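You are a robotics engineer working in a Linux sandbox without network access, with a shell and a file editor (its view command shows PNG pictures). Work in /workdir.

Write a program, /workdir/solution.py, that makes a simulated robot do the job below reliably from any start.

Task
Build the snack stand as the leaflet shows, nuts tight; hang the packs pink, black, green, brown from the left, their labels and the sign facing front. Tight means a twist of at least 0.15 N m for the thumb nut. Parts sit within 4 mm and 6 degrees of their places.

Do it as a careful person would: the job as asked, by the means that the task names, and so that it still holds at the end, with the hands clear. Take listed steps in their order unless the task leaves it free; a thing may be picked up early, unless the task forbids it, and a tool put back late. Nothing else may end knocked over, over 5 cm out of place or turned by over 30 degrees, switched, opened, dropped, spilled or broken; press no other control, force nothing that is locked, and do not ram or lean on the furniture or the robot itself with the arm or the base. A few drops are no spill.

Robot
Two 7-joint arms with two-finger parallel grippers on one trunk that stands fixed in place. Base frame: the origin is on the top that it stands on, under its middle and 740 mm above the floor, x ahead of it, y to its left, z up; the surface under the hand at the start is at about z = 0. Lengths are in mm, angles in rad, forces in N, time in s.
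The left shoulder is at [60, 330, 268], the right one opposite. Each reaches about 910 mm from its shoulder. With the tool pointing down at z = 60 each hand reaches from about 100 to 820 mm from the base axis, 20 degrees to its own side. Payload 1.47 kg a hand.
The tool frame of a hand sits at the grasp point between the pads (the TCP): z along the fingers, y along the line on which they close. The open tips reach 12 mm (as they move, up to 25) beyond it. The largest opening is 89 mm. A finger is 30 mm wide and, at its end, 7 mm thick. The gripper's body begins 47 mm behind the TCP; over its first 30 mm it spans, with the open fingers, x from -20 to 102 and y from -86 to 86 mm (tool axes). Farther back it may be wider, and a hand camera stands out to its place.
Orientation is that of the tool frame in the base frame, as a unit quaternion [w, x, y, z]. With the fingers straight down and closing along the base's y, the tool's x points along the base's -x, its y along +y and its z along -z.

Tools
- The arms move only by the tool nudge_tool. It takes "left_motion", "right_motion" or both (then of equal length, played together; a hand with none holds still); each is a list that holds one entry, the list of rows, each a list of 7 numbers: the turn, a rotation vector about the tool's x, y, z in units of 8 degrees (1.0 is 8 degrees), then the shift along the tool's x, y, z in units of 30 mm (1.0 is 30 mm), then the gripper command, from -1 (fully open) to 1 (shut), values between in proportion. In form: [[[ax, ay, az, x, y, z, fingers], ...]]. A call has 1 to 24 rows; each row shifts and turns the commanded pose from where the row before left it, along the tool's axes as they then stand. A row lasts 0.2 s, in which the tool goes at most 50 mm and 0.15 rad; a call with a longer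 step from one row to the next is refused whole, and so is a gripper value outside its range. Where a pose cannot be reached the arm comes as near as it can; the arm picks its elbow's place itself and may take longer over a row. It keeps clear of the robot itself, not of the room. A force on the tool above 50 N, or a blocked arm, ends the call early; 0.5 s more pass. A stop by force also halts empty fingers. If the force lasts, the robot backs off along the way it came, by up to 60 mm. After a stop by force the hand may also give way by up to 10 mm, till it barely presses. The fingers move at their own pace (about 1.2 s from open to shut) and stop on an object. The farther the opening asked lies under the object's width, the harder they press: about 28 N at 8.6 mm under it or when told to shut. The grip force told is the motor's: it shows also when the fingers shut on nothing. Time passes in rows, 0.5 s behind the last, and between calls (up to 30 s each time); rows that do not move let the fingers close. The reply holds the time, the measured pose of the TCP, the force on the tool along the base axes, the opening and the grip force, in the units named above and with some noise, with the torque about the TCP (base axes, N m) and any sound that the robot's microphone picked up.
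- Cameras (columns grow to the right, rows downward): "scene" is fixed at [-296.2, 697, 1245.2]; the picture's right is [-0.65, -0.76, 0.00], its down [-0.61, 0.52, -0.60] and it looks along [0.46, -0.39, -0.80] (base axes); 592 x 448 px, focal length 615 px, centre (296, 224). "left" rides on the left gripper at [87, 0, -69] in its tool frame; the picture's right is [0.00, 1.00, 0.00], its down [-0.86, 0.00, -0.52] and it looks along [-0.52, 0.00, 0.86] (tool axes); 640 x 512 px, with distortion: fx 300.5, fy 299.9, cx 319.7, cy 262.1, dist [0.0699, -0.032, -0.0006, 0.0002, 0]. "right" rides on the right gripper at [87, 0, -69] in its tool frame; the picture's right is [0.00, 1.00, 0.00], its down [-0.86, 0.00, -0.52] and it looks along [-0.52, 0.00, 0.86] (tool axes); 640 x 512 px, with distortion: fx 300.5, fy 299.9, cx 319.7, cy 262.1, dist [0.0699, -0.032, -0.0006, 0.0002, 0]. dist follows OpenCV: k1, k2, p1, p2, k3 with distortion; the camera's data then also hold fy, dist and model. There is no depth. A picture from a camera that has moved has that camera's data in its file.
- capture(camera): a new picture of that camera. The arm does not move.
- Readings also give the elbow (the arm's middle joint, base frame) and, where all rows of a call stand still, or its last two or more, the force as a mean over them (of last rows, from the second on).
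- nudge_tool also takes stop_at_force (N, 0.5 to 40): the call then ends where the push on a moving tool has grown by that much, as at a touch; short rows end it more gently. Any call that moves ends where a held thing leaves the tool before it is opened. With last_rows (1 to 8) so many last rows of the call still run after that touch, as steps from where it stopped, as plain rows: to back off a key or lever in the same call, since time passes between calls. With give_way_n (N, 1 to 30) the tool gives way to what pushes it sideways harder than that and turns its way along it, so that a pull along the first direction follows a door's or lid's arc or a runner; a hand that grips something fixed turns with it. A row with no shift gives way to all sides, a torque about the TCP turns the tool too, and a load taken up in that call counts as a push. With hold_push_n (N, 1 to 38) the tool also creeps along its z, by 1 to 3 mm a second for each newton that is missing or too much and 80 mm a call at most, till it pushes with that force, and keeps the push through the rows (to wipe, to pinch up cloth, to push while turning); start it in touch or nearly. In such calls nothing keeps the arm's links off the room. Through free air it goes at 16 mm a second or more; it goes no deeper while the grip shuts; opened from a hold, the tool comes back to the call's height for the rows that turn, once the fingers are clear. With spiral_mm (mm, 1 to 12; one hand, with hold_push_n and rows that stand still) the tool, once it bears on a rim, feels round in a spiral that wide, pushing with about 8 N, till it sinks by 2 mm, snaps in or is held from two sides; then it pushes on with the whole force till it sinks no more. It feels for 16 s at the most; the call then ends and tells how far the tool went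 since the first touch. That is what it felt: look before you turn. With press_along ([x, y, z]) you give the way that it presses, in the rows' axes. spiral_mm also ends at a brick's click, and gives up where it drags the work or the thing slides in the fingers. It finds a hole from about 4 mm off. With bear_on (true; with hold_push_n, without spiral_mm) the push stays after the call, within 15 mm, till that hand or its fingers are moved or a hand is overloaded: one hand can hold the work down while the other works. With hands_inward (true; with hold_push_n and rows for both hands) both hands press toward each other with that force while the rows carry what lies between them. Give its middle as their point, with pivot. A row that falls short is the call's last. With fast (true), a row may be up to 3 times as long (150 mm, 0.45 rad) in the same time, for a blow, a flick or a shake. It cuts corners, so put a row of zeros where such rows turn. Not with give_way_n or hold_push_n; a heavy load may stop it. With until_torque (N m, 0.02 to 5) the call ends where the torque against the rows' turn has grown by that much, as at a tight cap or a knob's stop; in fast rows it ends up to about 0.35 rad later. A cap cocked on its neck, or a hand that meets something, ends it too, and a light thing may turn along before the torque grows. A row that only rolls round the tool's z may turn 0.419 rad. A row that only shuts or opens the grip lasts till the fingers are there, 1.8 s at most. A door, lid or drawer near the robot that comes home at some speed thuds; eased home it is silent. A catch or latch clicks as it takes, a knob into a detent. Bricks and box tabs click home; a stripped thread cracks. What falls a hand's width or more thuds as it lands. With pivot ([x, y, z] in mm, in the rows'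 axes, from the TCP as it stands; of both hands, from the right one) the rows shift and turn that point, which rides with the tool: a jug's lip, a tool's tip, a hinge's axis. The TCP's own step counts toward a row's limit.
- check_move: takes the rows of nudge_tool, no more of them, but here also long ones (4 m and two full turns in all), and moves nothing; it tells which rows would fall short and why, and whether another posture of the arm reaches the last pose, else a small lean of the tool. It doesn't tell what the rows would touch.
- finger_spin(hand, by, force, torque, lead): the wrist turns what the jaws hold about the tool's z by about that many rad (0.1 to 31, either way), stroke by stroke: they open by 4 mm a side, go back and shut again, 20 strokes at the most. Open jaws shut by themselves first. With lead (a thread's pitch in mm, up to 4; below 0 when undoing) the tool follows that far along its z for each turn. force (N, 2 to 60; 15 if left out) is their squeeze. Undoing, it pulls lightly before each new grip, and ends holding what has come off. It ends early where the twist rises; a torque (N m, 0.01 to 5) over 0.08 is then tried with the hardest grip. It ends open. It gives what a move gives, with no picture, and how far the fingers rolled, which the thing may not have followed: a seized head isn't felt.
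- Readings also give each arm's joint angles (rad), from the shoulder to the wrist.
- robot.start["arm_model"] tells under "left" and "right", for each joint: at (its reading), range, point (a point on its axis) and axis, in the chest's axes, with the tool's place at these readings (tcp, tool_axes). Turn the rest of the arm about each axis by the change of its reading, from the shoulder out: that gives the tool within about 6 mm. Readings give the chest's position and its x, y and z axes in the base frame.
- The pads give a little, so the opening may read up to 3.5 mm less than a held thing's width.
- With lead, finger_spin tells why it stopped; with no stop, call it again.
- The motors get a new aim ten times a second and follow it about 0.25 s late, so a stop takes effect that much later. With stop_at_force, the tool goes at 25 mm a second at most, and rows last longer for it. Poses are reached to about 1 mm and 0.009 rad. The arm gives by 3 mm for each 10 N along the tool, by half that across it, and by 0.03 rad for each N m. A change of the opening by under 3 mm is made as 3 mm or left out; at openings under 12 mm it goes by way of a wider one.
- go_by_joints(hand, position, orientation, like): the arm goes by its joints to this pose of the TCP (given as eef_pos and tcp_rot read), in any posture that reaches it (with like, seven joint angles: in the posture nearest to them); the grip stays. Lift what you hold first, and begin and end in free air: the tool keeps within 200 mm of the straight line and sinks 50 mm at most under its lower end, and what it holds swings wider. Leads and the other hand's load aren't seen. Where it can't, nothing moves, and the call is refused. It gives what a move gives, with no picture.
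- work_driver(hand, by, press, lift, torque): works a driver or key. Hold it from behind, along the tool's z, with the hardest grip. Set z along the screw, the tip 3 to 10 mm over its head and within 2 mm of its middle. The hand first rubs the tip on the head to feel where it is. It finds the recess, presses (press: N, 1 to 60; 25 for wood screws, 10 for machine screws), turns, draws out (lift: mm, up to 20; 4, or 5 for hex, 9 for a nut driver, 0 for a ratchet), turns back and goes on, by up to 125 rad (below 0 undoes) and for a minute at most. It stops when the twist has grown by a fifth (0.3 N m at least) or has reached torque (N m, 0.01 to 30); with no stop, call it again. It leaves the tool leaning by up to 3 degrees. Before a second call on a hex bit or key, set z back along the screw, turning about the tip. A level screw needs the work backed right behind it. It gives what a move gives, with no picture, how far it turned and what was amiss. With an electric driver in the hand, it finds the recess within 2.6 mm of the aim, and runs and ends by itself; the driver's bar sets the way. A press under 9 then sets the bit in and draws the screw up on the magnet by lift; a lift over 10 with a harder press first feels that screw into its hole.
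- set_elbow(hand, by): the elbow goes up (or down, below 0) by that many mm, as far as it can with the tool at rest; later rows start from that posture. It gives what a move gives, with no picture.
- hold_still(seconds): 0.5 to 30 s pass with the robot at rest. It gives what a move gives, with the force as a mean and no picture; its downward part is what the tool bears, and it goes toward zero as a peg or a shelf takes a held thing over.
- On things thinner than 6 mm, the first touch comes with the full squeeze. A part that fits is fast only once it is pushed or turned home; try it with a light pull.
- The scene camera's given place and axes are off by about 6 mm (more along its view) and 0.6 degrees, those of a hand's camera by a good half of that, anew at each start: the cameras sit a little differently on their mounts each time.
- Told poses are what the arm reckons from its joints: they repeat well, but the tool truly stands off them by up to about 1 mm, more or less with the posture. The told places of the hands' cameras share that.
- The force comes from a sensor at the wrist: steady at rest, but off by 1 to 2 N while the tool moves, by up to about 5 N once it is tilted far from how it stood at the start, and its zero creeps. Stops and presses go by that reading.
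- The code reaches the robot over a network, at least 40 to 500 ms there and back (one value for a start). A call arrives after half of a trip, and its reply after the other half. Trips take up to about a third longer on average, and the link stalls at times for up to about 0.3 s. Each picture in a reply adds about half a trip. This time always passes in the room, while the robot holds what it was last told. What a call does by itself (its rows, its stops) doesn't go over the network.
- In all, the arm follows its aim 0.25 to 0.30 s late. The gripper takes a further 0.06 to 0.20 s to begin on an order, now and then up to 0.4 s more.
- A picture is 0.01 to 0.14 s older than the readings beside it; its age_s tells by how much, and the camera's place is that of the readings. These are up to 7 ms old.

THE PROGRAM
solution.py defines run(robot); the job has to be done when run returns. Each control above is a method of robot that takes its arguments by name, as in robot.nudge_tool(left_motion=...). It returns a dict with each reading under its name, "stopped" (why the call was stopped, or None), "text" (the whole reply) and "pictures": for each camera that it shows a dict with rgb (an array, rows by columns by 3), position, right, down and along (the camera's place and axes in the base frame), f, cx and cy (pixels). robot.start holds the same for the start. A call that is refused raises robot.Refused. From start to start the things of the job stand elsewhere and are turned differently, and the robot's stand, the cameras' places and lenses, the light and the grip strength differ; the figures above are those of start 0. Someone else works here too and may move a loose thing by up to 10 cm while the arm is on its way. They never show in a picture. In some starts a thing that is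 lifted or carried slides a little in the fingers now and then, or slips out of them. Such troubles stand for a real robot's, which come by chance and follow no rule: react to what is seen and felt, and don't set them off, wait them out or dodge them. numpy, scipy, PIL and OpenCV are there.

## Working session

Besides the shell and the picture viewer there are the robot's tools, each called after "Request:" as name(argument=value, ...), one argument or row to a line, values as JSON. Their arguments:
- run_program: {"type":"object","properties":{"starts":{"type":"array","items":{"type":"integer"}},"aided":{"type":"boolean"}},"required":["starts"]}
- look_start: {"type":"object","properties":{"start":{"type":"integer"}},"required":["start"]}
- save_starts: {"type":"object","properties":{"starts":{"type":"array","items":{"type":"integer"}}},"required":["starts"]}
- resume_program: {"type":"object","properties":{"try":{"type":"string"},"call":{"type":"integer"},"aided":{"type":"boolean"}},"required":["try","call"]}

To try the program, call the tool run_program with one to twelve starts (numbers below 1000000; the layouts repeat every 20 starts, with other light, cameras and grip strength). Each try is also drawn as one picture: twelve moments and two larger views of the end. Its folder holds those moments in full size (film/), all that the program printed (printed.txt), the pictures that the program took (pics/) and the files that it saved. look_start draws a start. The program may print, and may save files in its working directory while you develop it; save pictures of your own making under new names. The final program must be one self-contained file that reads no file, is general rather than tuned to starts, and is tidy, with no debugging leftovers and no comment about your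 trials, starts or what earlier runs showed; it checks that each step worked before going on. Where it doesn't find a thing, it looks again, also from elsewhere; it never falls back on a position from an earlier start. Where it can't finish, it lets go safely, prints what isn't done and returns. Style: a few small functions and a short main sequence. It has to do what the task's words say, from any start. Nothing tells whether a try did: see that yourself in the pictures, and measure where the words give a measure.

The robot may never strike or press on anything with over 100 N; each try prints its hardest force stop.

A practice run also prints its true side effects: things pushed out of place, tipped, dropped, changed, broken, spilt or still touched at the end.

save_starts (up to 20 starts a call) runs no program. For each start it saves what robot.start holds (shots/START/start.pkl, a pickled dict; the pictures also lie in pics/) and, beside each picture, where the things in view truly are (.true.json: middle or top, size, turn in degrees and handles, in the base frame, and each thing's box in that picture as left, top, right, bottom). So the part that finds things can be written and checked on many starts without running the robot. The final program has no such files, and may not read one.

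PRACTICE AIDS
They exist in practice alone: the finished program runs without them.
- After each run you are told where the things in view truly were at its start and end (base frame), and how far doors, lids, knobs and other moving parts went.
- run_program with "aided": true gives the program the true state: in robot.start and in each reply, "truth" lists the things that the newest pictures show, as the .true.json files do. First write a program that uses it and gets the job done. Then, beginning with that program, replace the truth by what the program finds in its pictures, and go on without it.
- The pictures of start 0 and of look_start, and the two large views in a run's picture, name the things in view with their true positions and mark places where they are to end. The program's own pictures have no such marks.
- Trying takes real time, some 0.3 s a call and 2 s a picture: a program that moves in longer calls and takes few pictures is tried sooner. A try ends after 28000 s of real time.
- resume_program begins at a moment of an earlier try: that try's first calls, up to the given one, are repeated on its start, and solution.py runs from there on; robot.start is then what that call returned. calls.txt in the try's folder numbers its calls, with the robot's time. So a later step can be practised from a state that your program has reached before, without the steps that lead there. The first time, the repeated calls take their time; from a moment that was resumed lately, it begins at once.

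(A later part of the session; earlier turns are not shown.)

```bash
cd /workdir; ls; wc -l src/*
```

```text
ba.py
build.py
devlib.py
dims.py
dry.py
dryall
exp.py
expbase.py
fingerfit.py
lg
pics
py
runs
shots
solution.py
src
start0
tmp
tri.py
v.py
   74 src/a_geom.py
  159 src/b_cam.py
  225 src/c_world.py
  231 src/d_arm.py
   63 src/dev0.py
  119 src/e_fit.py
   35 src/f_parts.py
   94 src/g_find.py
  214 src/h_hands.py
  202 src/i_job.py
  232 src/j_small.py
   92 src/k_main.py
   24 src/kin0.py
   79 src/zdev.py
 1843 total
```

```bash
cd /workdir; cat src/b_cam.py; cat devlib.py
```

```text
# ---------------------------------------------------------------- pictures

MOUNT = frame(Rotation.from_euler("ZXY", [90, -31.12, 0], degrees=True).as_matrix(), (86.7, 0, -69.2))


def tip_reach(opening):
    """How far the fingertips lie beyond the TCP."""
    return np.sqrt(55 ** 2 - (opening / 2 - 8.9) ** 2) - 30


class Picture:
    """A picture of a hand camera, with the lens and the place of the hand."""

    def __init__(self, data, tcp, opening, mount, screens=()):
        self.rgb = np.ascontiguousarray(data["rgb"], np.uint8)
        left, _, right = np.linalg.svd(np.c_[data["right"], data["down"], data["along"]])
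        self.tool = frame(left @ right @ MOUNT[:3, :3].T, tcp)
        self.pose = self.tool @ mount
        self.opening = opening
        self.focal = np.array([data["f"], data.get("fy", data["f"])])
        self.centre = np.array([data["cx"], data["cy"]])
        self.dist = np.array(data.get("dist", np.zeros(5)), float)
        some = self.rgb.reshape(-1, 3)[::7].astype(np.float32)
        grey = some[(np.ptp(some, axis=1) < 0.3 * some.max(1)) & (np.abs(some.max(1) - 142) < 73)]
        self.even = self.rgb / (np.median(grey, 0) if len(grey) > 500 else np.float32(135))
        self.masks, self.screens = {}, [(None, self.tool, finger_solids(opening)), *screens]

    def distort(self, plane):
        k1, k2, p1, p2, k3 = self.dist
        x, y = plane[..., 0], plane[..., 1]
        r2 = np.minimum(x * x + y * y, 2.2)
        gain = 1 + r2 * (k1 + r2 * (k2 + r2 * k3))
        return np.stack([x * gain + 2 * p1 * x * y + p2 * (r2 + 2 * x * x),
                         y * gain + p1 * (r2 + 2 * y * y) + 2 * p2 * x * y], -1)

    def pixels(self, points):
        local = (np.asarray(points, float) - self.pose[:3, 3]) @ self.pose[:3, :3]
        return self.distort(local[..., :2] / np.maximum(local[..., 2:], 1.0)) * self.focal + self.centre

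    def rays(self, pixels):
        """The directions of these pixels, in the camera's axes."""
        seen = (np.asarray(pixels, float) - self.centre) / self.focal
        plane = seen.copy()
        for _ in range(6):
            plane += seen - self.distort(plane)
        return unit(np.concatenate([plane, np.ones_like(plane[..., :1])], -1))


def sample(image, pixels):
    """The image's values (last axis: its channels) between its pixels."""
    spots = np.asarray(pixels, np.float32).reshape(len(pixels), -1, 2)
    values = cv2.remap(image, spots, None, cv2.INTER_LINEAR, borderMode=cv2.BORDER_REPLICATE)
    return values.reshape(*np.shape(pixels)[:-1], -1)


def find_edges(image, pixels, normals, reach, tint=None):
    """Where the tint (or any colour) changes most steeply along each normal: the offsets (px) and the steps' heights."""
    offsets = np.arange(-reach - 1.5, reach + 1.51, 0.5)
    along = normals[:, ::-1] * [-1, 1]
    profile = sum(sample(image, (pixels + side * along)[:, None] + offsets[:, None] * normals[:, None])
                  for side in (-1, 0, 1)) / 3
    slope = (profile[:, :-4] + profile[:, 1:-3] - profile[:, 3:-1] - profile[:, 4:]) / 1.3
    slope = 2.5 * norm(slope) if tint is None else slope @ np.asarray(tint, float)
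    offsets, rows = offsets[2:-2], np.arange(len(pixels))
    best = (np.tanh(slope) * np.exp(-0.5 * (offsets / reach) ** 2)).argmax(1)
    for _ in range(3):
        best = np.clip(best, 1, len(offsets) - 2)
        before, peak, after = (slope[rows, best + step] for step in (-1, 0, 1))
        found = offsets[best] + 0.5 * np.clip(0.5 * (before - after) / np.minimum(before - 2 * peak + after, -1e-6), -1, 1)
        best = best + np.argmax([before, peak, after], 0) - 1
    return found, peak


# ---------------------------------------------------------------- calibration of a hand camera

FINGER_EDGES = (  # from, to (x, y from the pad, z from the tip), outward, number of points
    ((15.5, 3, -1.9), (15.4, 6, -1.8), Z, 4),
    ((16.4, 6.3, -1.9), (16.6, 6.4, -17.8), Y, 10),
    ((8.5, 13.3, -18.2), (8.4, 13.55, -38.5), Y, 12),
    ((11.3, 0.73, -0.8), (-11.7, 0.63, -1.2), -Y, 10),
    ((-13.9, 0.64, -4), (-14.3, 0.6, -34.1), -Y, 12),
)


def finger_outline(picture):
    """Points on the fingers' outline (base frame) with their normals in the picture."""
    points, normals = [], []
    for start, end, outward, count in FINGER_EDGES:
        for mirror in ((1, 1, 1), (1, -1, 1)):
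            line = (np.linspace(start, end, count) + (0, picture.opening / 2, tip_reach(picture.opening))) * mirror
            pixels = picture.pixels(apply(picture.tool, line))
            normal = unit(pixels[-1] - pixels[0])[::-1] * [-1, 1]
            away = picture.pixels(apply(picture.tool, line[0] + outward * mirror)) - pixels[0]
            points.append(apply(picture.tool, line))
            normals.append(np.tile(normal * np.sign(normal @ away), (count, 1)))
    return np.vstack(points), np.vstack(normals)


def shared_spots(pictures):
    """Rays (camera axes) to spots that two of the pictures share: first, second, ray, ray."""
    sift, found, pairs = cv2.SIFT_create(2000, contrastThreshold=0.02, enable_precise_upscale=True), [], []
    for picture in pictures:
        spots, codes = sift.detectAndCompute(cv2.cvtColor(picture.rgb, cv2.COLOR_RGB2GRAY), None)
        found.append((picture.rays([spot.pt for spot in spots]), codes))
    for i, j in itertools.combinations(range(len(pictures)), 2):
        one, two = pictures[i].pose, pictures[j].pose
        for best, second in cv2.BFMatcher().knnMatch(found[i][1], found[j][1], 2):
            if best.distance < 0.7 * second.distance:
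                a, b = found[i][0][best.queryIdx], found[j][0][best.trainIdx]
                system, gap = np.c_[one[:3, :3] @ a, -two[:3, :3] @ b], two[:3, 3] - one[:3, 3]
                depths = np.linalg.lstsq(system, gap, rcond=None)[0]
                if norm(system @ depths - gap) < 14 and 150 < depths.min() and depths.max() < 800:
                    pairs.append(np.r_[i, j, a, b])
    return np.reshape(pairs, (-1, 8))


def calibrate(finger_pictures, scene_pictures):
    """The camera's place on the hand, from the fingers' outline and from spots seen out of several poses."""
    spots = shared_spots(scene_pictures)
    first, second = spots[:, 0].astype(int), spots[:, 1].astype(int)
    tools = np.array([picture.tool for picture in scene_pictures])

    def mount_all(error):
        for picture in finger_pictures + scene_pictures:
            picture.pose = picture.tool @ MOUNT @ twist(error)

    def contrast(error):
        mount_all(error)
        total = 0.0
        for picture, (points, normals) in zip(finger_pictures, outlines):
            outer, inner = (sample(picture.even, picture.pixels(points) + side * normals).mean(1) for side in (2, -2))
            total += np.clip(outer - inner, -0.3, 0.3).sum()
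        return total

    def misfit(error):
        mount_all(error)
        edges = [(((picture.pixels(points) - target) * normals).sum(1) + error[6]) * weight
                 for picture, (points, normals), (target, weight) in zip(finger_pictures, outlines, targets)]
        poses = tools @ MOUNT @ twist(error)
        a = np.einsum("nij,nj->ni", poses[first, :3, :3], spots[:, 2:5])
        b = np.einsum("nij,nj->ni", poses[second, :3, :3], spots[:, 5:8])
        gap = unit(poses[first, :3, 3] - poses[second, :3, 3])
        skew = (np.cross(a, b) * gap).sum(1) / np.hypot(norm(np.cross(a, gap)), norm(np.cross(b, gap)))
        return np.concatenate(edges + [300 * skew, error / [20, 20, 20, 2, 2, 2, 3]])

    outlines = [finger_outline(picture) for picture in finger_pictures]
    steps = np.arange(-9, 9.1, 1.5)
    error = max((np.r_[x, y, 2 * z, 0, 0, 0, 0] for x in steps for y in steps for z in steps[3:-3]), key=contrast)
    for reach in (5, 3, 2):
        mount_all(error)
        targets = []
        for picture, (points, normals) in zip(finger_pictures, outlines):
            offsets, step = find_edges(picture.even, picture.pixels(points), normals, reach, (-1.5, -1.5, -1.5))
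            targets.append((picture.pixels(points) + offsets[:, None] * normals, np.clip(step, 0, 1)))
        error = least_squares(misfit, error, loss="cauchy", f_scale=reach / 4).x
    mount_all(error)
    return MOUNT @ twist(error)
import pickle,glob,sys,json,os,time
for f in sorted(glob.glob('/workdir/src/[a-y]_*.py')): exec(compile(open(f).read(),f,'exec'))
np.set_printoptions(precision=2,suppress=True,linewidth=170)
def load(f,mount=None):
    r=pickle.load(open(f,'rb')); s=r['side']; d=r['pictures'][s]
    if d['rgb'] is None: d['rgb']=cv2.imread(f[:-4]+'.png')[...,::-1]
    p=Picture(d,r['reading'][s+'_eef_pos'],r['reading'][s+'_grip_width'],r.get('mount',MOUNT) if mount is None else mount); p.r=r; p.name=f; return p
def truth(st):
    th={}
    for c in ['scene','left','right']:
        for t in json.load(open(f'/workdir/shots/{st%20}/pics/000_{c}.true.json'))['things']: th[(t['name'],tuple(t['centre']))]=t
    return list(th.values())
SET=sorted(glob.glob('/workdir/runs/012_start*'))
def rtruth(run,name): return sorted([t for t in json.load(open(run+'/truth.json')) if name in t['name']],key=lambda t:t['centre'][1])
def surveypics(run,s):
    m=load(run+('/posts_0.pkl' if s=='l' else '/endr_0.pkl')).r['mount']
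    return [load(f'{run}/{s}{k}.pkl',m) for k in range(3)]
def crop(p,at,half,sc,dots=(),img=None):
    c=p.pixels(np.array(at,float)); h=np.broadcast_to(half,2); M=np.array([[-sc,0,sc*(c[0]+h[0])],[0,-sc,sc*(c[1]+h[1])]])
    im=cv2.warpAffine(p.rgb if img is None else img,M,(int(2*h[0]*sc),int(2*h[1]*sc)),flags=cv2.INTER_CUBIC)
    for pts,col in dots:
        if len(pts):
            for u,v in p.pixels(pts)@M[:,:2].T+M[:,2]: cv2.circle(im,(int(u*4),int(v*4)),4,col,-1,cv2.LINE_AA,2)
    return im
def sheet(ims,cols,out='/workdir/tmp/a.png'):
    h=max(i.shape[0] for i in ims); w=max(i.shape[1] for i in ims); W=np.zeros((h*((len(ims)+cols-1)//cols),w*cols,3),np.uint8)
    for k,i in enumerate(ims): W[k//cols*h:k//cols*h+i.shape[0],k%cols*w:k%cols*w+i.shape[1]]=i if i.ndim==3 else i[...,None]
    cv2.imwrite(out,W[...,::-1])
def over(p,thing,pose,at,half,sc,spacing=2.5):
    shape=thing if isinstance(thing,Thing) else Thing("x",thing)
    return crop(p,apply(pose,at),half,sc,[(apply(pose,pts),(0,255,255) if k%2==0 else (0,255,0)) for k,(paint,pts,n) in enumerate(visible_outline(shape,pose,p,spacing))])
def tpose(t,z=0): return flat((*t['centre'][:2],z),t['yaw']+90)
def show(T): return f"{T[:3,3].round(1)} yaw {yaw_of(T):.1f} z{T[:3,2].round(3)[:2]}"
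def note(*a): pass
class _R: start=pickle.load(open('/workdir/shots/0/start.pkl','rb')); Refused=KeyError
def loadj(run,n,job=None):
    """picture number n of a run with the job's state at that time"""
    f=glob.glob(f'/workdir/runs/{run}/{n:03d}?.pkl')[0]; p=load(f); r=p.r; job=job or Job(_R)
    for t,(name,pose,g) in zip(job.room,r['things']): t.rest=pose; t.grips={}; t.g=g
    p.screens+=[(t,t.rest,t.solids) for t in job.room if t.rest is not None and t.shape[0][0]]+[(None,r['other'][0],finger_solids(r['other'][1]))]
    p.here=frame(r['aim'][:3,:3],p.tool[:3,3]); p.job=job
    return p
def verbose():
    global note
    def note(*a): print('    *',*[show(x) if np.shape(x)==(4,4) else round(float(x),2) if isinstance(x,(float,np.floating)) else x for x in a])
WALL={0:-594,1:-638,2:-740,3:-633,4:-638,5:-585,6:-585,7:-586,8:-687,9:-587,10:-583,11:-635,12:-586,13:-576,14:-640,15:-584,16:-693,17:-643,18:-695,19:-542}
def layout(st,rng=None):
    """a Job whose things stand as in the saved start, with posts and rail already built"""
    class R: start=pickle.load(open(f'/workdir/shots/{st}/start.pkl','rb')); Refused=KeyError
    job=Job(R); T=truth(st); g=lambda n:[t for t in T if n in t['name']]
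    job.base.rest=tpose(g('stand base')[0]); 
    ps=g('post'); job.board.rest=flat(np.mean([p['centre'] for p in ps],0)*(1,1,0),wrap(2*(ps[0]['yaw']+90))/2)
    job.sign.rest=tpose(g('stand sign')[0],5); job.clutter.rest=shift(z=58)
    job.leaflet.rest=flat((job.board.rest[0,3]+60,job.board.rest[1,3]+20,6))@turn(Y,30)
    for p,S in zip(job.posts,SOCKETS): p.rest=job.base.rest@S@shift(z=-30)
    job.rail.rest=job.base.rest@shift(22.5,0,178)
    for p,n in zip(job.packs,('pink','spiral','green','chocolate')):
        if g(n): p.rest=tpose(g(n)[0],136.5); p.rest=flat(p.rest[:3,3],wrap(2*yaw_of(p.rest))/2)
    job.side_wall.rest=shift(y=WALL[st]+float(os.environ.get('WALL',25)))
    for p,t in zip(job.nuts,g('nut')): p.rest=flat(t['centre'])@shift(z=-6)
    for p,t in zip(job.hooks,g('hook')):
        z=t['centre'][2]; lie=np.eye(4) if t['tilt']<45 else turn(Y,90) if z>25 else turn(X,90*(1 if rng is None else rng.choice([-1,1])))
        for _ in range(20):
            yaw=t['yaw']+90 if rng is None or z in(26,27) else rng.uniform(0,360)
            p.rest=flat(t['centre'],yaw)@lie@shift(22,0,-15.3)
            if clearance([job.board]+job.hooks,placed(p.rest,p.balls())+(0,0,3,0),[p]).min()>-1: break
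    for a in (job.left,job.right):
        side=np.sign(a.chain.points[0][1]); P=pointing((160,330*side,600),-120*side); q=a.chain.postures(P); q=q[np.abs(q[:,2]).argmin()]
        a.reading[a.side+'_joint angles']=q
    return job
def state(run,name):
    """the Job as it stood at a checkpoint of a run (offline)"""
    s=pickle.load(open(glob.glob(f'/workdir/runs/{run}*')[-1]+f'/state_{name}.pkl','rb'))
    class R: start={**_R.start,**s['reading']}; Refused=KeyError
    job=Job(R)
    for a in(job.left,job.right): a.aim,a.asked,a.mount=s['arms'][a.side]
    for t,(rest,g) in zip(job.room,s['things']): t.rest=rest; t.grips={getattr(job,k):v for k,v in g.items()}
    for t,f in zip(job.room,s.get('fitted',())): t.fitted=f
    return job
```

```bash
cd /workdir; cat src/e_fit.py src/f_parts.py src/g_find.py
```

```text
# ---------------------------------------------------------------- finding things in pictures

PAINTS = {  # the tint that falls at its outline; its ranges of red / green, blue / green and brightness (the table: 1)
    "red": ((2, -4, 2), (2.3, 30), (0.5, 2.2), (0.15, 1.2)),
    "pink": ((2.5, -5, 2.5), (1.9, 3.3), (1.05, 1.6), (0.35, 1.1)),
    "green": ((-2, 4, -3), (0.2, 0.7), (0.1, 0.6), (0.25, 1.0)),
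    "brown": ((0, -1.5, -2.5), (1.35, 1.85), (0.45, 0.75), (0.25, 0.56)),
    "black": ((-1.5, -1.5, -1.5), (0.85, 1.3), (0.72, 1.2), (0.0, 0.33)),
    "dark": ((-1.5, -1.5, -1.5), (0.85, 1.25), (0.75, 1.2), (0.0, 0.6)),
    "teak": ((4, -1, -3), (1.33, 1.7), (0.52, 0.82), (0.5, 1.2)),
    "pine": ((3, 0, -3), (1.12, 1.32), (0.55, 0.85), (0.6, 1.8)),
    "orange": ((3, -1, -4), (1.45, 2.0), (0.1, 0.52), (0.45, 1.4)),
    "white": ((0, 0, 3), (0.9, 1.1), (0.88, 1.1), (1.28, 3.0)),
    "light": ((1, 1, 1),),
    "any": (None,),
}


def mask_of(picture, paint):
    """Two layers: the pixels of that paint, and those that the fingers and the fitted parts leave free."""
    if paint not in picture.masks:
        smooth = cv2.GaussianBlur(picture.even, (0, 0), 0.8) + 0.01
        values = (smooth[..., 0] / smooth[..., 1], smooth[..., 2] / smooth[..., 1], smooth.mean(2))
        mask = np.all([(low < value) & (value < high) for value, (low, high) in zip(values, PAINTS[paint][1:])], 0)
        free = cv2.copyMakeBorder(np.ones(np.subtract(mask.shape, 2), np.uint8), 1, 1, 1, 1, cv2.BORDER_CONSTANT)
        covers = [apply(picture.tool, solid.corners) for solid in finger_solids(picture.opening)[1:]]
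        covers += [apply(pose, solid.corners) for thing, pose, solids in picture.screens if thing and thing.fitted
                   for solid in solids if apply(inv(picture.pose) @ pose, solid.corners)[:, 2].min() > 50]
        for corners in covers:
            hull = cv2.convexHull(picture.pixels(corners).round().astype(np.int32))
            cv2.fillConvexPoly(free, hull, 0)
            cv2.polylines(free, [hull], True, 0, 5)
        picture.masks[paint] = np.dstack([mask * free, free]).astype(np.float32)
    return picture.masks[paint]


TABLE = np.dstack(np.meshgrid(np.arange(60.0, 680, 2), np.arange(-700.0, 700, 2), indexing="ij"))


def blobs(pictures, paint, heights, lengths, share=0.52):
    """Poses on the table, y along the length, where that share of the pictures has a patch of the paint at such a height.

    Small things may touch each other, so their overlong patches give several poses."""
    plan, small = np.zeros(TABLE.shape[:2], np.uint8), lengths[0] < 40
    for height in heights:
        points = np.dstack([TABLE, np.full(TABLE.shape[:2], height)])
        votes = sum((sample(mask_of(picture, paint), picture.pixels(points)) for picture in pictures), 0 * TABLE)
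        plan |= votes[..., 0] > np.maximum(share * votes[..., 1], 0.8)
    plan, found = cv2.morphologyEx(plan, cv2.MORPH_CLOSE, np.ones((3, 3) if small else (9, 9))), []
    for contour in cv2.findContours(plan, cv2.RETR_EXTERNAL, cv2.CHAIN_APPROX_NONE)[0]:
        (x, y), size, angle = cv2.minAreaRect(TABLE[contour[:, 0, 1], contour[:, 0, 0]].astype(np.float32))
        if lengths[0] < max(size) < lengths[1] * (2.5 if small else 1):
            middle, more = flat((x, y, 0), (angle + 90 * (size[0] > size[1]) + 90) % 180 - 90), int(max(size) / lengths[1])
            found += [middle @ shift(y=k * (max(size) / 2 - 12) / max(more, 1)) for k in range(-more, more + 1)]
    return found


def visible_outline(thing, pose, picture, spacing):
    """For each paint of the thing, the points of its outline (own frame) that show, and their normals in the picture."""
    eye = apply(inv(pose), picture.pose[:3, 3])
    spacing *= max(min(norm(solid.corners - eye).min() for solid in thing.solids), 80) / picture.focal[0]
    for paint, solids in (entry for entry in thing.shape if entry[0]):
        points, outward = (np.vstack(column) for column in zip(*(solid.outline(eye, spacing) for solid in solids)))
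        beside, far = points + outward * norm(points - eye)[:, None] / picture.focal[0], norm(points - eye)
        world, pixels = apply(pose, beside), picture.pixels(apply(pose, points))
        rays = unit(world - picture.pose[:3, 3])
        shows = (rays @ picture.pose[:3, 2] > 0.58) & (np.abs(pixels - (320, 256)) < (312, 248)).all(1)
        for solid in thing.solids:
            shows &= solid.entry(eye, beside) > (1e6 if solid in solids else 1 - 2.5 / far)
        for owner, place, screens in picture.screens if shows.any() else ():
            back = inv(place)
            start = apply(back, picture.pose[:3, 3])
            for solid in () if owner and owner.name == thing.name else screens:
                way = place[:3, :3] @ (solid.middle - start)
                if (rays @ way).max() ** 2 > way @ way - solid.radius ** 2:
                    shows &= solid.entry(start, apply(back, world)) > 1 - 2 / far
        if shows.any():
            along = unit(picture.pixels(apply(pose, points + np.cross(outward, unit(points - eye)))) - pixels)
            across = picture.pixels(world) - pixels
            yield paint, points[shows], unit(across - along * (across * along).sum(1, keepdims=True))[shows]


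def fit(thing, prior, pictures, slack, about=np.eye(4), reaches=(6, 4, 2.5, 2), spacing=3.0):
    """The pose near the prior whose outline matches the pictures, and the share of the outline that is then found.

    slack tells how far the prior may be off (mm, degrees), along and about the axes of a frame on the thing."""
    def changed(six):
        return prior @ about @ twist(six) @ inv(about)

    change, score = np.zeros(7), 0.0
    firmness = np.diag(1 / np.r_[slack, 0.3] ** 2)
    for reach in reaches:
        pose, slopes, gaps, weights = changed(change), [], [], []
        nearby = [changed(change + 0.05 * step) for step in np.eye(7)[:6]]
        for picture in pictures:
            for paint, points, normals in visible_outline(thing, pose, picture, spacing):
                pixels = picture.pixels(apply(pose, points))
                offsets, steps = find_edges(picture.even, pixels, normals, reach, PAINTS[paint][0])
                moved = picture.pixels([apply(other, points) for other in nearby])
                slopes.append(np.c_[((moved - pixels) * normals).sum(2).T / 0.05, np.ones(len(points))])
                gaps.append(offsets + slopes[-1][:, :6] @ change[:6])
                weights.append(np.clip((steps - 0.15) / 0.6, 0, 1))
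        if sum(map(len, gaps)) < 8:
            return prior, 0.0
        slopes, gaps, weights = np.vstack(slopes), np.concatenate(gaps), np.concatenate(weights)
        for scale in np.array([1, 0.6, 0.4, 0.3, 0.3]) * reach:
            trust = weights / (1 + ((gaps - slopes @ change) / scale) ** 2) ** 2
            change = np.linalg.solve((slopes.T * trust) @ slopes + firmness, slopes.T @ (trust * gaps))
        score = (weights * np.exp(-0.5 * (gaps - slopes @ change) ** 2)).sum() / (len(gaps) + 8)
    return changed(change), score


def best_fit(thing, guesses, pictures, slack, about=np.eye(4)):
    """The best of the fits that begin at the guesses."""
    rough = [fit(thing, guess, pictures, slack, about, (10, 6, 3), 6.0) for guess in guesses]
    fine = [fit(thing, pose, pictures, slack, about) for pose, _ in sorted(rough, key=lambda found: -found[1])[:4]]
    return max(fine + [(np.eye(4), 0.0)], key=lambda found: found[1])


# ---------------------------------------------------------------- the parts (x to the back, y to the left, z up)

SOCKETS = [shift(22.5, y, 36) for y in (190, -190)]
HOLES = [shift(0, y, 0) for y in (190, -190)]
NOTCHES = [shift(0, y, 2.7) for y in (129, 43, -43, -129)]
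SLOT = shift(20.55, 0, 8)
POST_STANDS = [shift(0, y, 4) for y in (32, -32)]

SOCKET = [("any", [disc(0, 0, 0, 13)]), ("dark", [disc(0, 0, 0.1, 8.1)])]
BASE = [("teak", [box(-55, 55, -215, 215, 0, 22)]), ("dark", mirrored(disc(22.5, 190, 36, 8.1)))]
BOARD = [("pine", [box(-246, 21, -65, 65, 0, 4), box(-21, 21, -65, 65, 4, 30), box(-67, -61, -60, 60, 4, 30),
                   box(-142, -136, -60, 60, 4, 30)])]
STUD = joined(rod((0, 0, 172), (0, 0, 190.5), 3), disc(0, 0, 193, 2.1))
POST = [("any", [rod((0, 0, 0), (0, 0, 172), 8), STUD]), ("any", [disc(0, 0, 172.1, 8)])]
RAIL_BLOCKS = [box(-2.9, 2.9, -34, 34, 0, 28)] + mirrored(
    box(-2.9, 2.9, 52, 120, 0, 28), box(-2.9, 2.9, 138, 170, 0, 28), box(-13.8, 13.8, 170, 205.8, 0, 8),
    box(15.4, 25.7, 148, 166, 0, 30), box(2.9, 15.4, 148, 166, 0, 8))
RAIL = [("white", [box(-2.9, 2.9, -170, 170, 0, 22), *RAIL_BLOCKS]), ("light", [lid(block) for block in RAIL_BLOCKS]),
        ("dark", mirrored(disc(0, 190, 8.1, 3.4)))]
SIGN = [("orange", [box(-2, 2, -161, 161, 0, 90)])]
NUT = [("dark", [rod((0, 0, 0), (0, 0, 12), 12.8)]), ("black", [disc(0, 0, 12.1, 3)])]
CHEEK = joined(box(3.7, 7.3, -8.3, 8.3, 3, 19.3), box(5.6, 7.3, -8.3, 8.3, 0, 19.3))
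PRONG = [rod((-7.3, 0, 7.9), (-41, 0, 7.9), 1.4, 10), rod((-41, 0, 7.9), (-50, 0, 14.2), 1.4, 10)]
HOOK = [("red", [box(-7.3, 7.3, -8.3, 8.3, 19.3, 30.6)] + mirrored(CHEEK, flip=(-1, 1, 1))), ("any", PRONG)]
LEAFLET = [("white", [box(0, 3, -210, 210, 0, 297)])]
WALLS = [(None, [box(-200, 900, -900, 900, -100, 0), box(680, 900, -900, 900, 0, 1200), box(430, 900, -900, 900, 730, 1200),
                 box(-65, 60, -55, 55, 0, 130), box(-60, 40, -35, 35, 0, 800), box(-80, 160, -70, 70, 760, 1100)])]


def pack_shape(paint):
    """A pack, from the middle of the hole in its header."""
    return [(paint, [box(-1.5, 1.5, -37.7, 37.7, -21, 11.5)]), ("any", [rod((-0.1, 0, 0), (0.1, 0, 0), 6.7)]),
            (None, [joined(box(-1, 1, -37, 37, -133, -23), box(-17, 17, -30, 30, -125, -60))])]


# ---------------------------------------------------------------- finding the parts

LEVEL = (15, 15, 0.03, 0.01, 0.01, 5)
AROUND = (-90, 90, 0, 180, -135, 135, -45, 45)
BOTH_WAYS = (np.eye(4), turn(Z, 180))
HOOK_LIES = [turn(Z, yaw) @ shift(z=height) @ lie @ shift(z=-15.3) for yaw in range(0, 360, 30) for lie, height in (
    (np.eye(4), 15.3), (turn(X, 90), 8.3), (turn(X, -90), 8.3), (turn(Y, 90), 7.3), (turn(X, 180), 15.3))]
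OVERVIEWS = {"left": (((320, 170), 20), ((330, 280), 130), ((330, 290), -90)),
             "right": (((330, -60), 0), ((330, -280), -90), ((350, -220), 180))}


class Part(Thing):
    """A thing to look for: at which heights and how long its paint shows, and the ways in which it may lie there."""

    def __init__(self, name, shape, heights=(), lengths=(0, 0), ways=(), slack=LEVEL, grasps=()):
        super().__init__(name, shape)
        self.heights, self.lengths, self.ways, self.slack = heights, lengths, ways, slack
        self.grasps, self.origin, self.goal, self.misses, self.score = grasps, None, None, [], 0.0
        corners = np.vstack([solid.corners for solid in shape[0][1]])
        self.core = (corners.min(0) + corners.max(0)) / 2

    @property
    def middle(self):
        return apply(self.pose, self.core)

    def spots(self, pictures, share=0.52):
        return blobs(pictures, self.shape[0][0], self.heights, self.lengths, share)

    def spot(self, pictures):
        """Takes its pose from the pictures, if they show it, and tells whether they do."""
        for share in (0.52, 0.3):
            guesses = [spot @ way for spot in self.spots(pictures, share) for way in self.ways]
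            pose, score = best_fit(self, guesses, pictures, self.slack)
            note(self.name, "spot", len(guesses), pose, score)
            if score > 0.55:
                rivals = [pose @ inv(self.ways[0]) @ way for way in self.ways[:2]]
                self.rest, _ = best_fit(self, rivals, pictures, self.slack)
                return True
        return False

    def check(self, pictures, slack, about=np.eye(4)):
        """Refines its pose from the pictures, which have to show it where it was."""
        pose, score = fit(self, self.rest, pictures, slack, about, (10, 6, 4, 2.5, 2))
        note(self.name, "check", pose, score, untwist(inv(self.rest) @ pose))
        if score < 0.42:
            raise Failed(f"the {self.name} is not where it was")
        self.rest = pose


def wall_foot(picture):
    """The y, on the safe side, at which the table's tint gives way to that of the wall on the right."""
    ys = np.arange(-500.0, -800, -3)
    pixels = picture.pixels([[(x, y, 0) for y in ys] for x in range(300, 660, 5)])
    red, _, blue = sample(picture.even + 0.01, pixels).T
    warmth, free = red / blue, sample(mask_of(picture, "white"), pixels).T[1]
    votes = ((warmth[4:] - warmth[:-4] > 0.08) * free[4:] * free[:-4]).sum(1)
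    return ys[2 + np.convolve(votes, np.ones(3), "same").argmax()] + 14 if votes.max() > 10 else -530.0


def look(arm, target, distance=230.0, lean=25.0, yaws=AROUND, count=2):
    """Pictures of the target from different sides; from farther off and lower down where the arm can't get so near."""
    taken = {}
    for (farther, lower_down), yaw in itertools.product(((0, 0), (60, 15)), yaws):
        if len(taken) < count and all(abs(wrap(yaw - other)) > 80 for other in taken) \
                and arm.travel(viewing(target, distance + farther, yaw, lean + lower_down)):
            taken[yaw] = arm.capture()
    return list(taken.values())


def park(*arms):
    """Takes arms out of the way. One that is hemmed in waits for the other."""
    def parked(arm):
        side = np.sign(arm.chain.points[0][1])
        pose = pointing((160, 330 * side, 600), -120 * side)
        return norm((arm.aim - pose)[:3, 3]) < 10 or arm.travel(pose)

    for arm in arms:
        if not (parked(arm) or arm.other.asked > 0 and parked(arm.other) and parked(arm)):
            raise Failed(f"the {arm.side} arm finds no free way back")


def overview(arm, turned=0.0):
    """Pictures of the arm's half of the table. The first ones also tell how the camera sits on the hand."""
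    arm.grip(89)
    pictures = [picture for (x, y), yaw in OVERVIEWS[arm.side] for picture in look(
        arm, (x, y, 0), 470, 0, yaw + turned + np.array([0, 30, -30, 60, -60]), 1)]
    if arm.mount is MOUNT and len(pictures) > 1:
        arm.grip(14)
        arm.mount = calibrate([pictures[-1], arm.capture()], pictures)
        arm.grip(89)
    park(arm)
    return pictures
```

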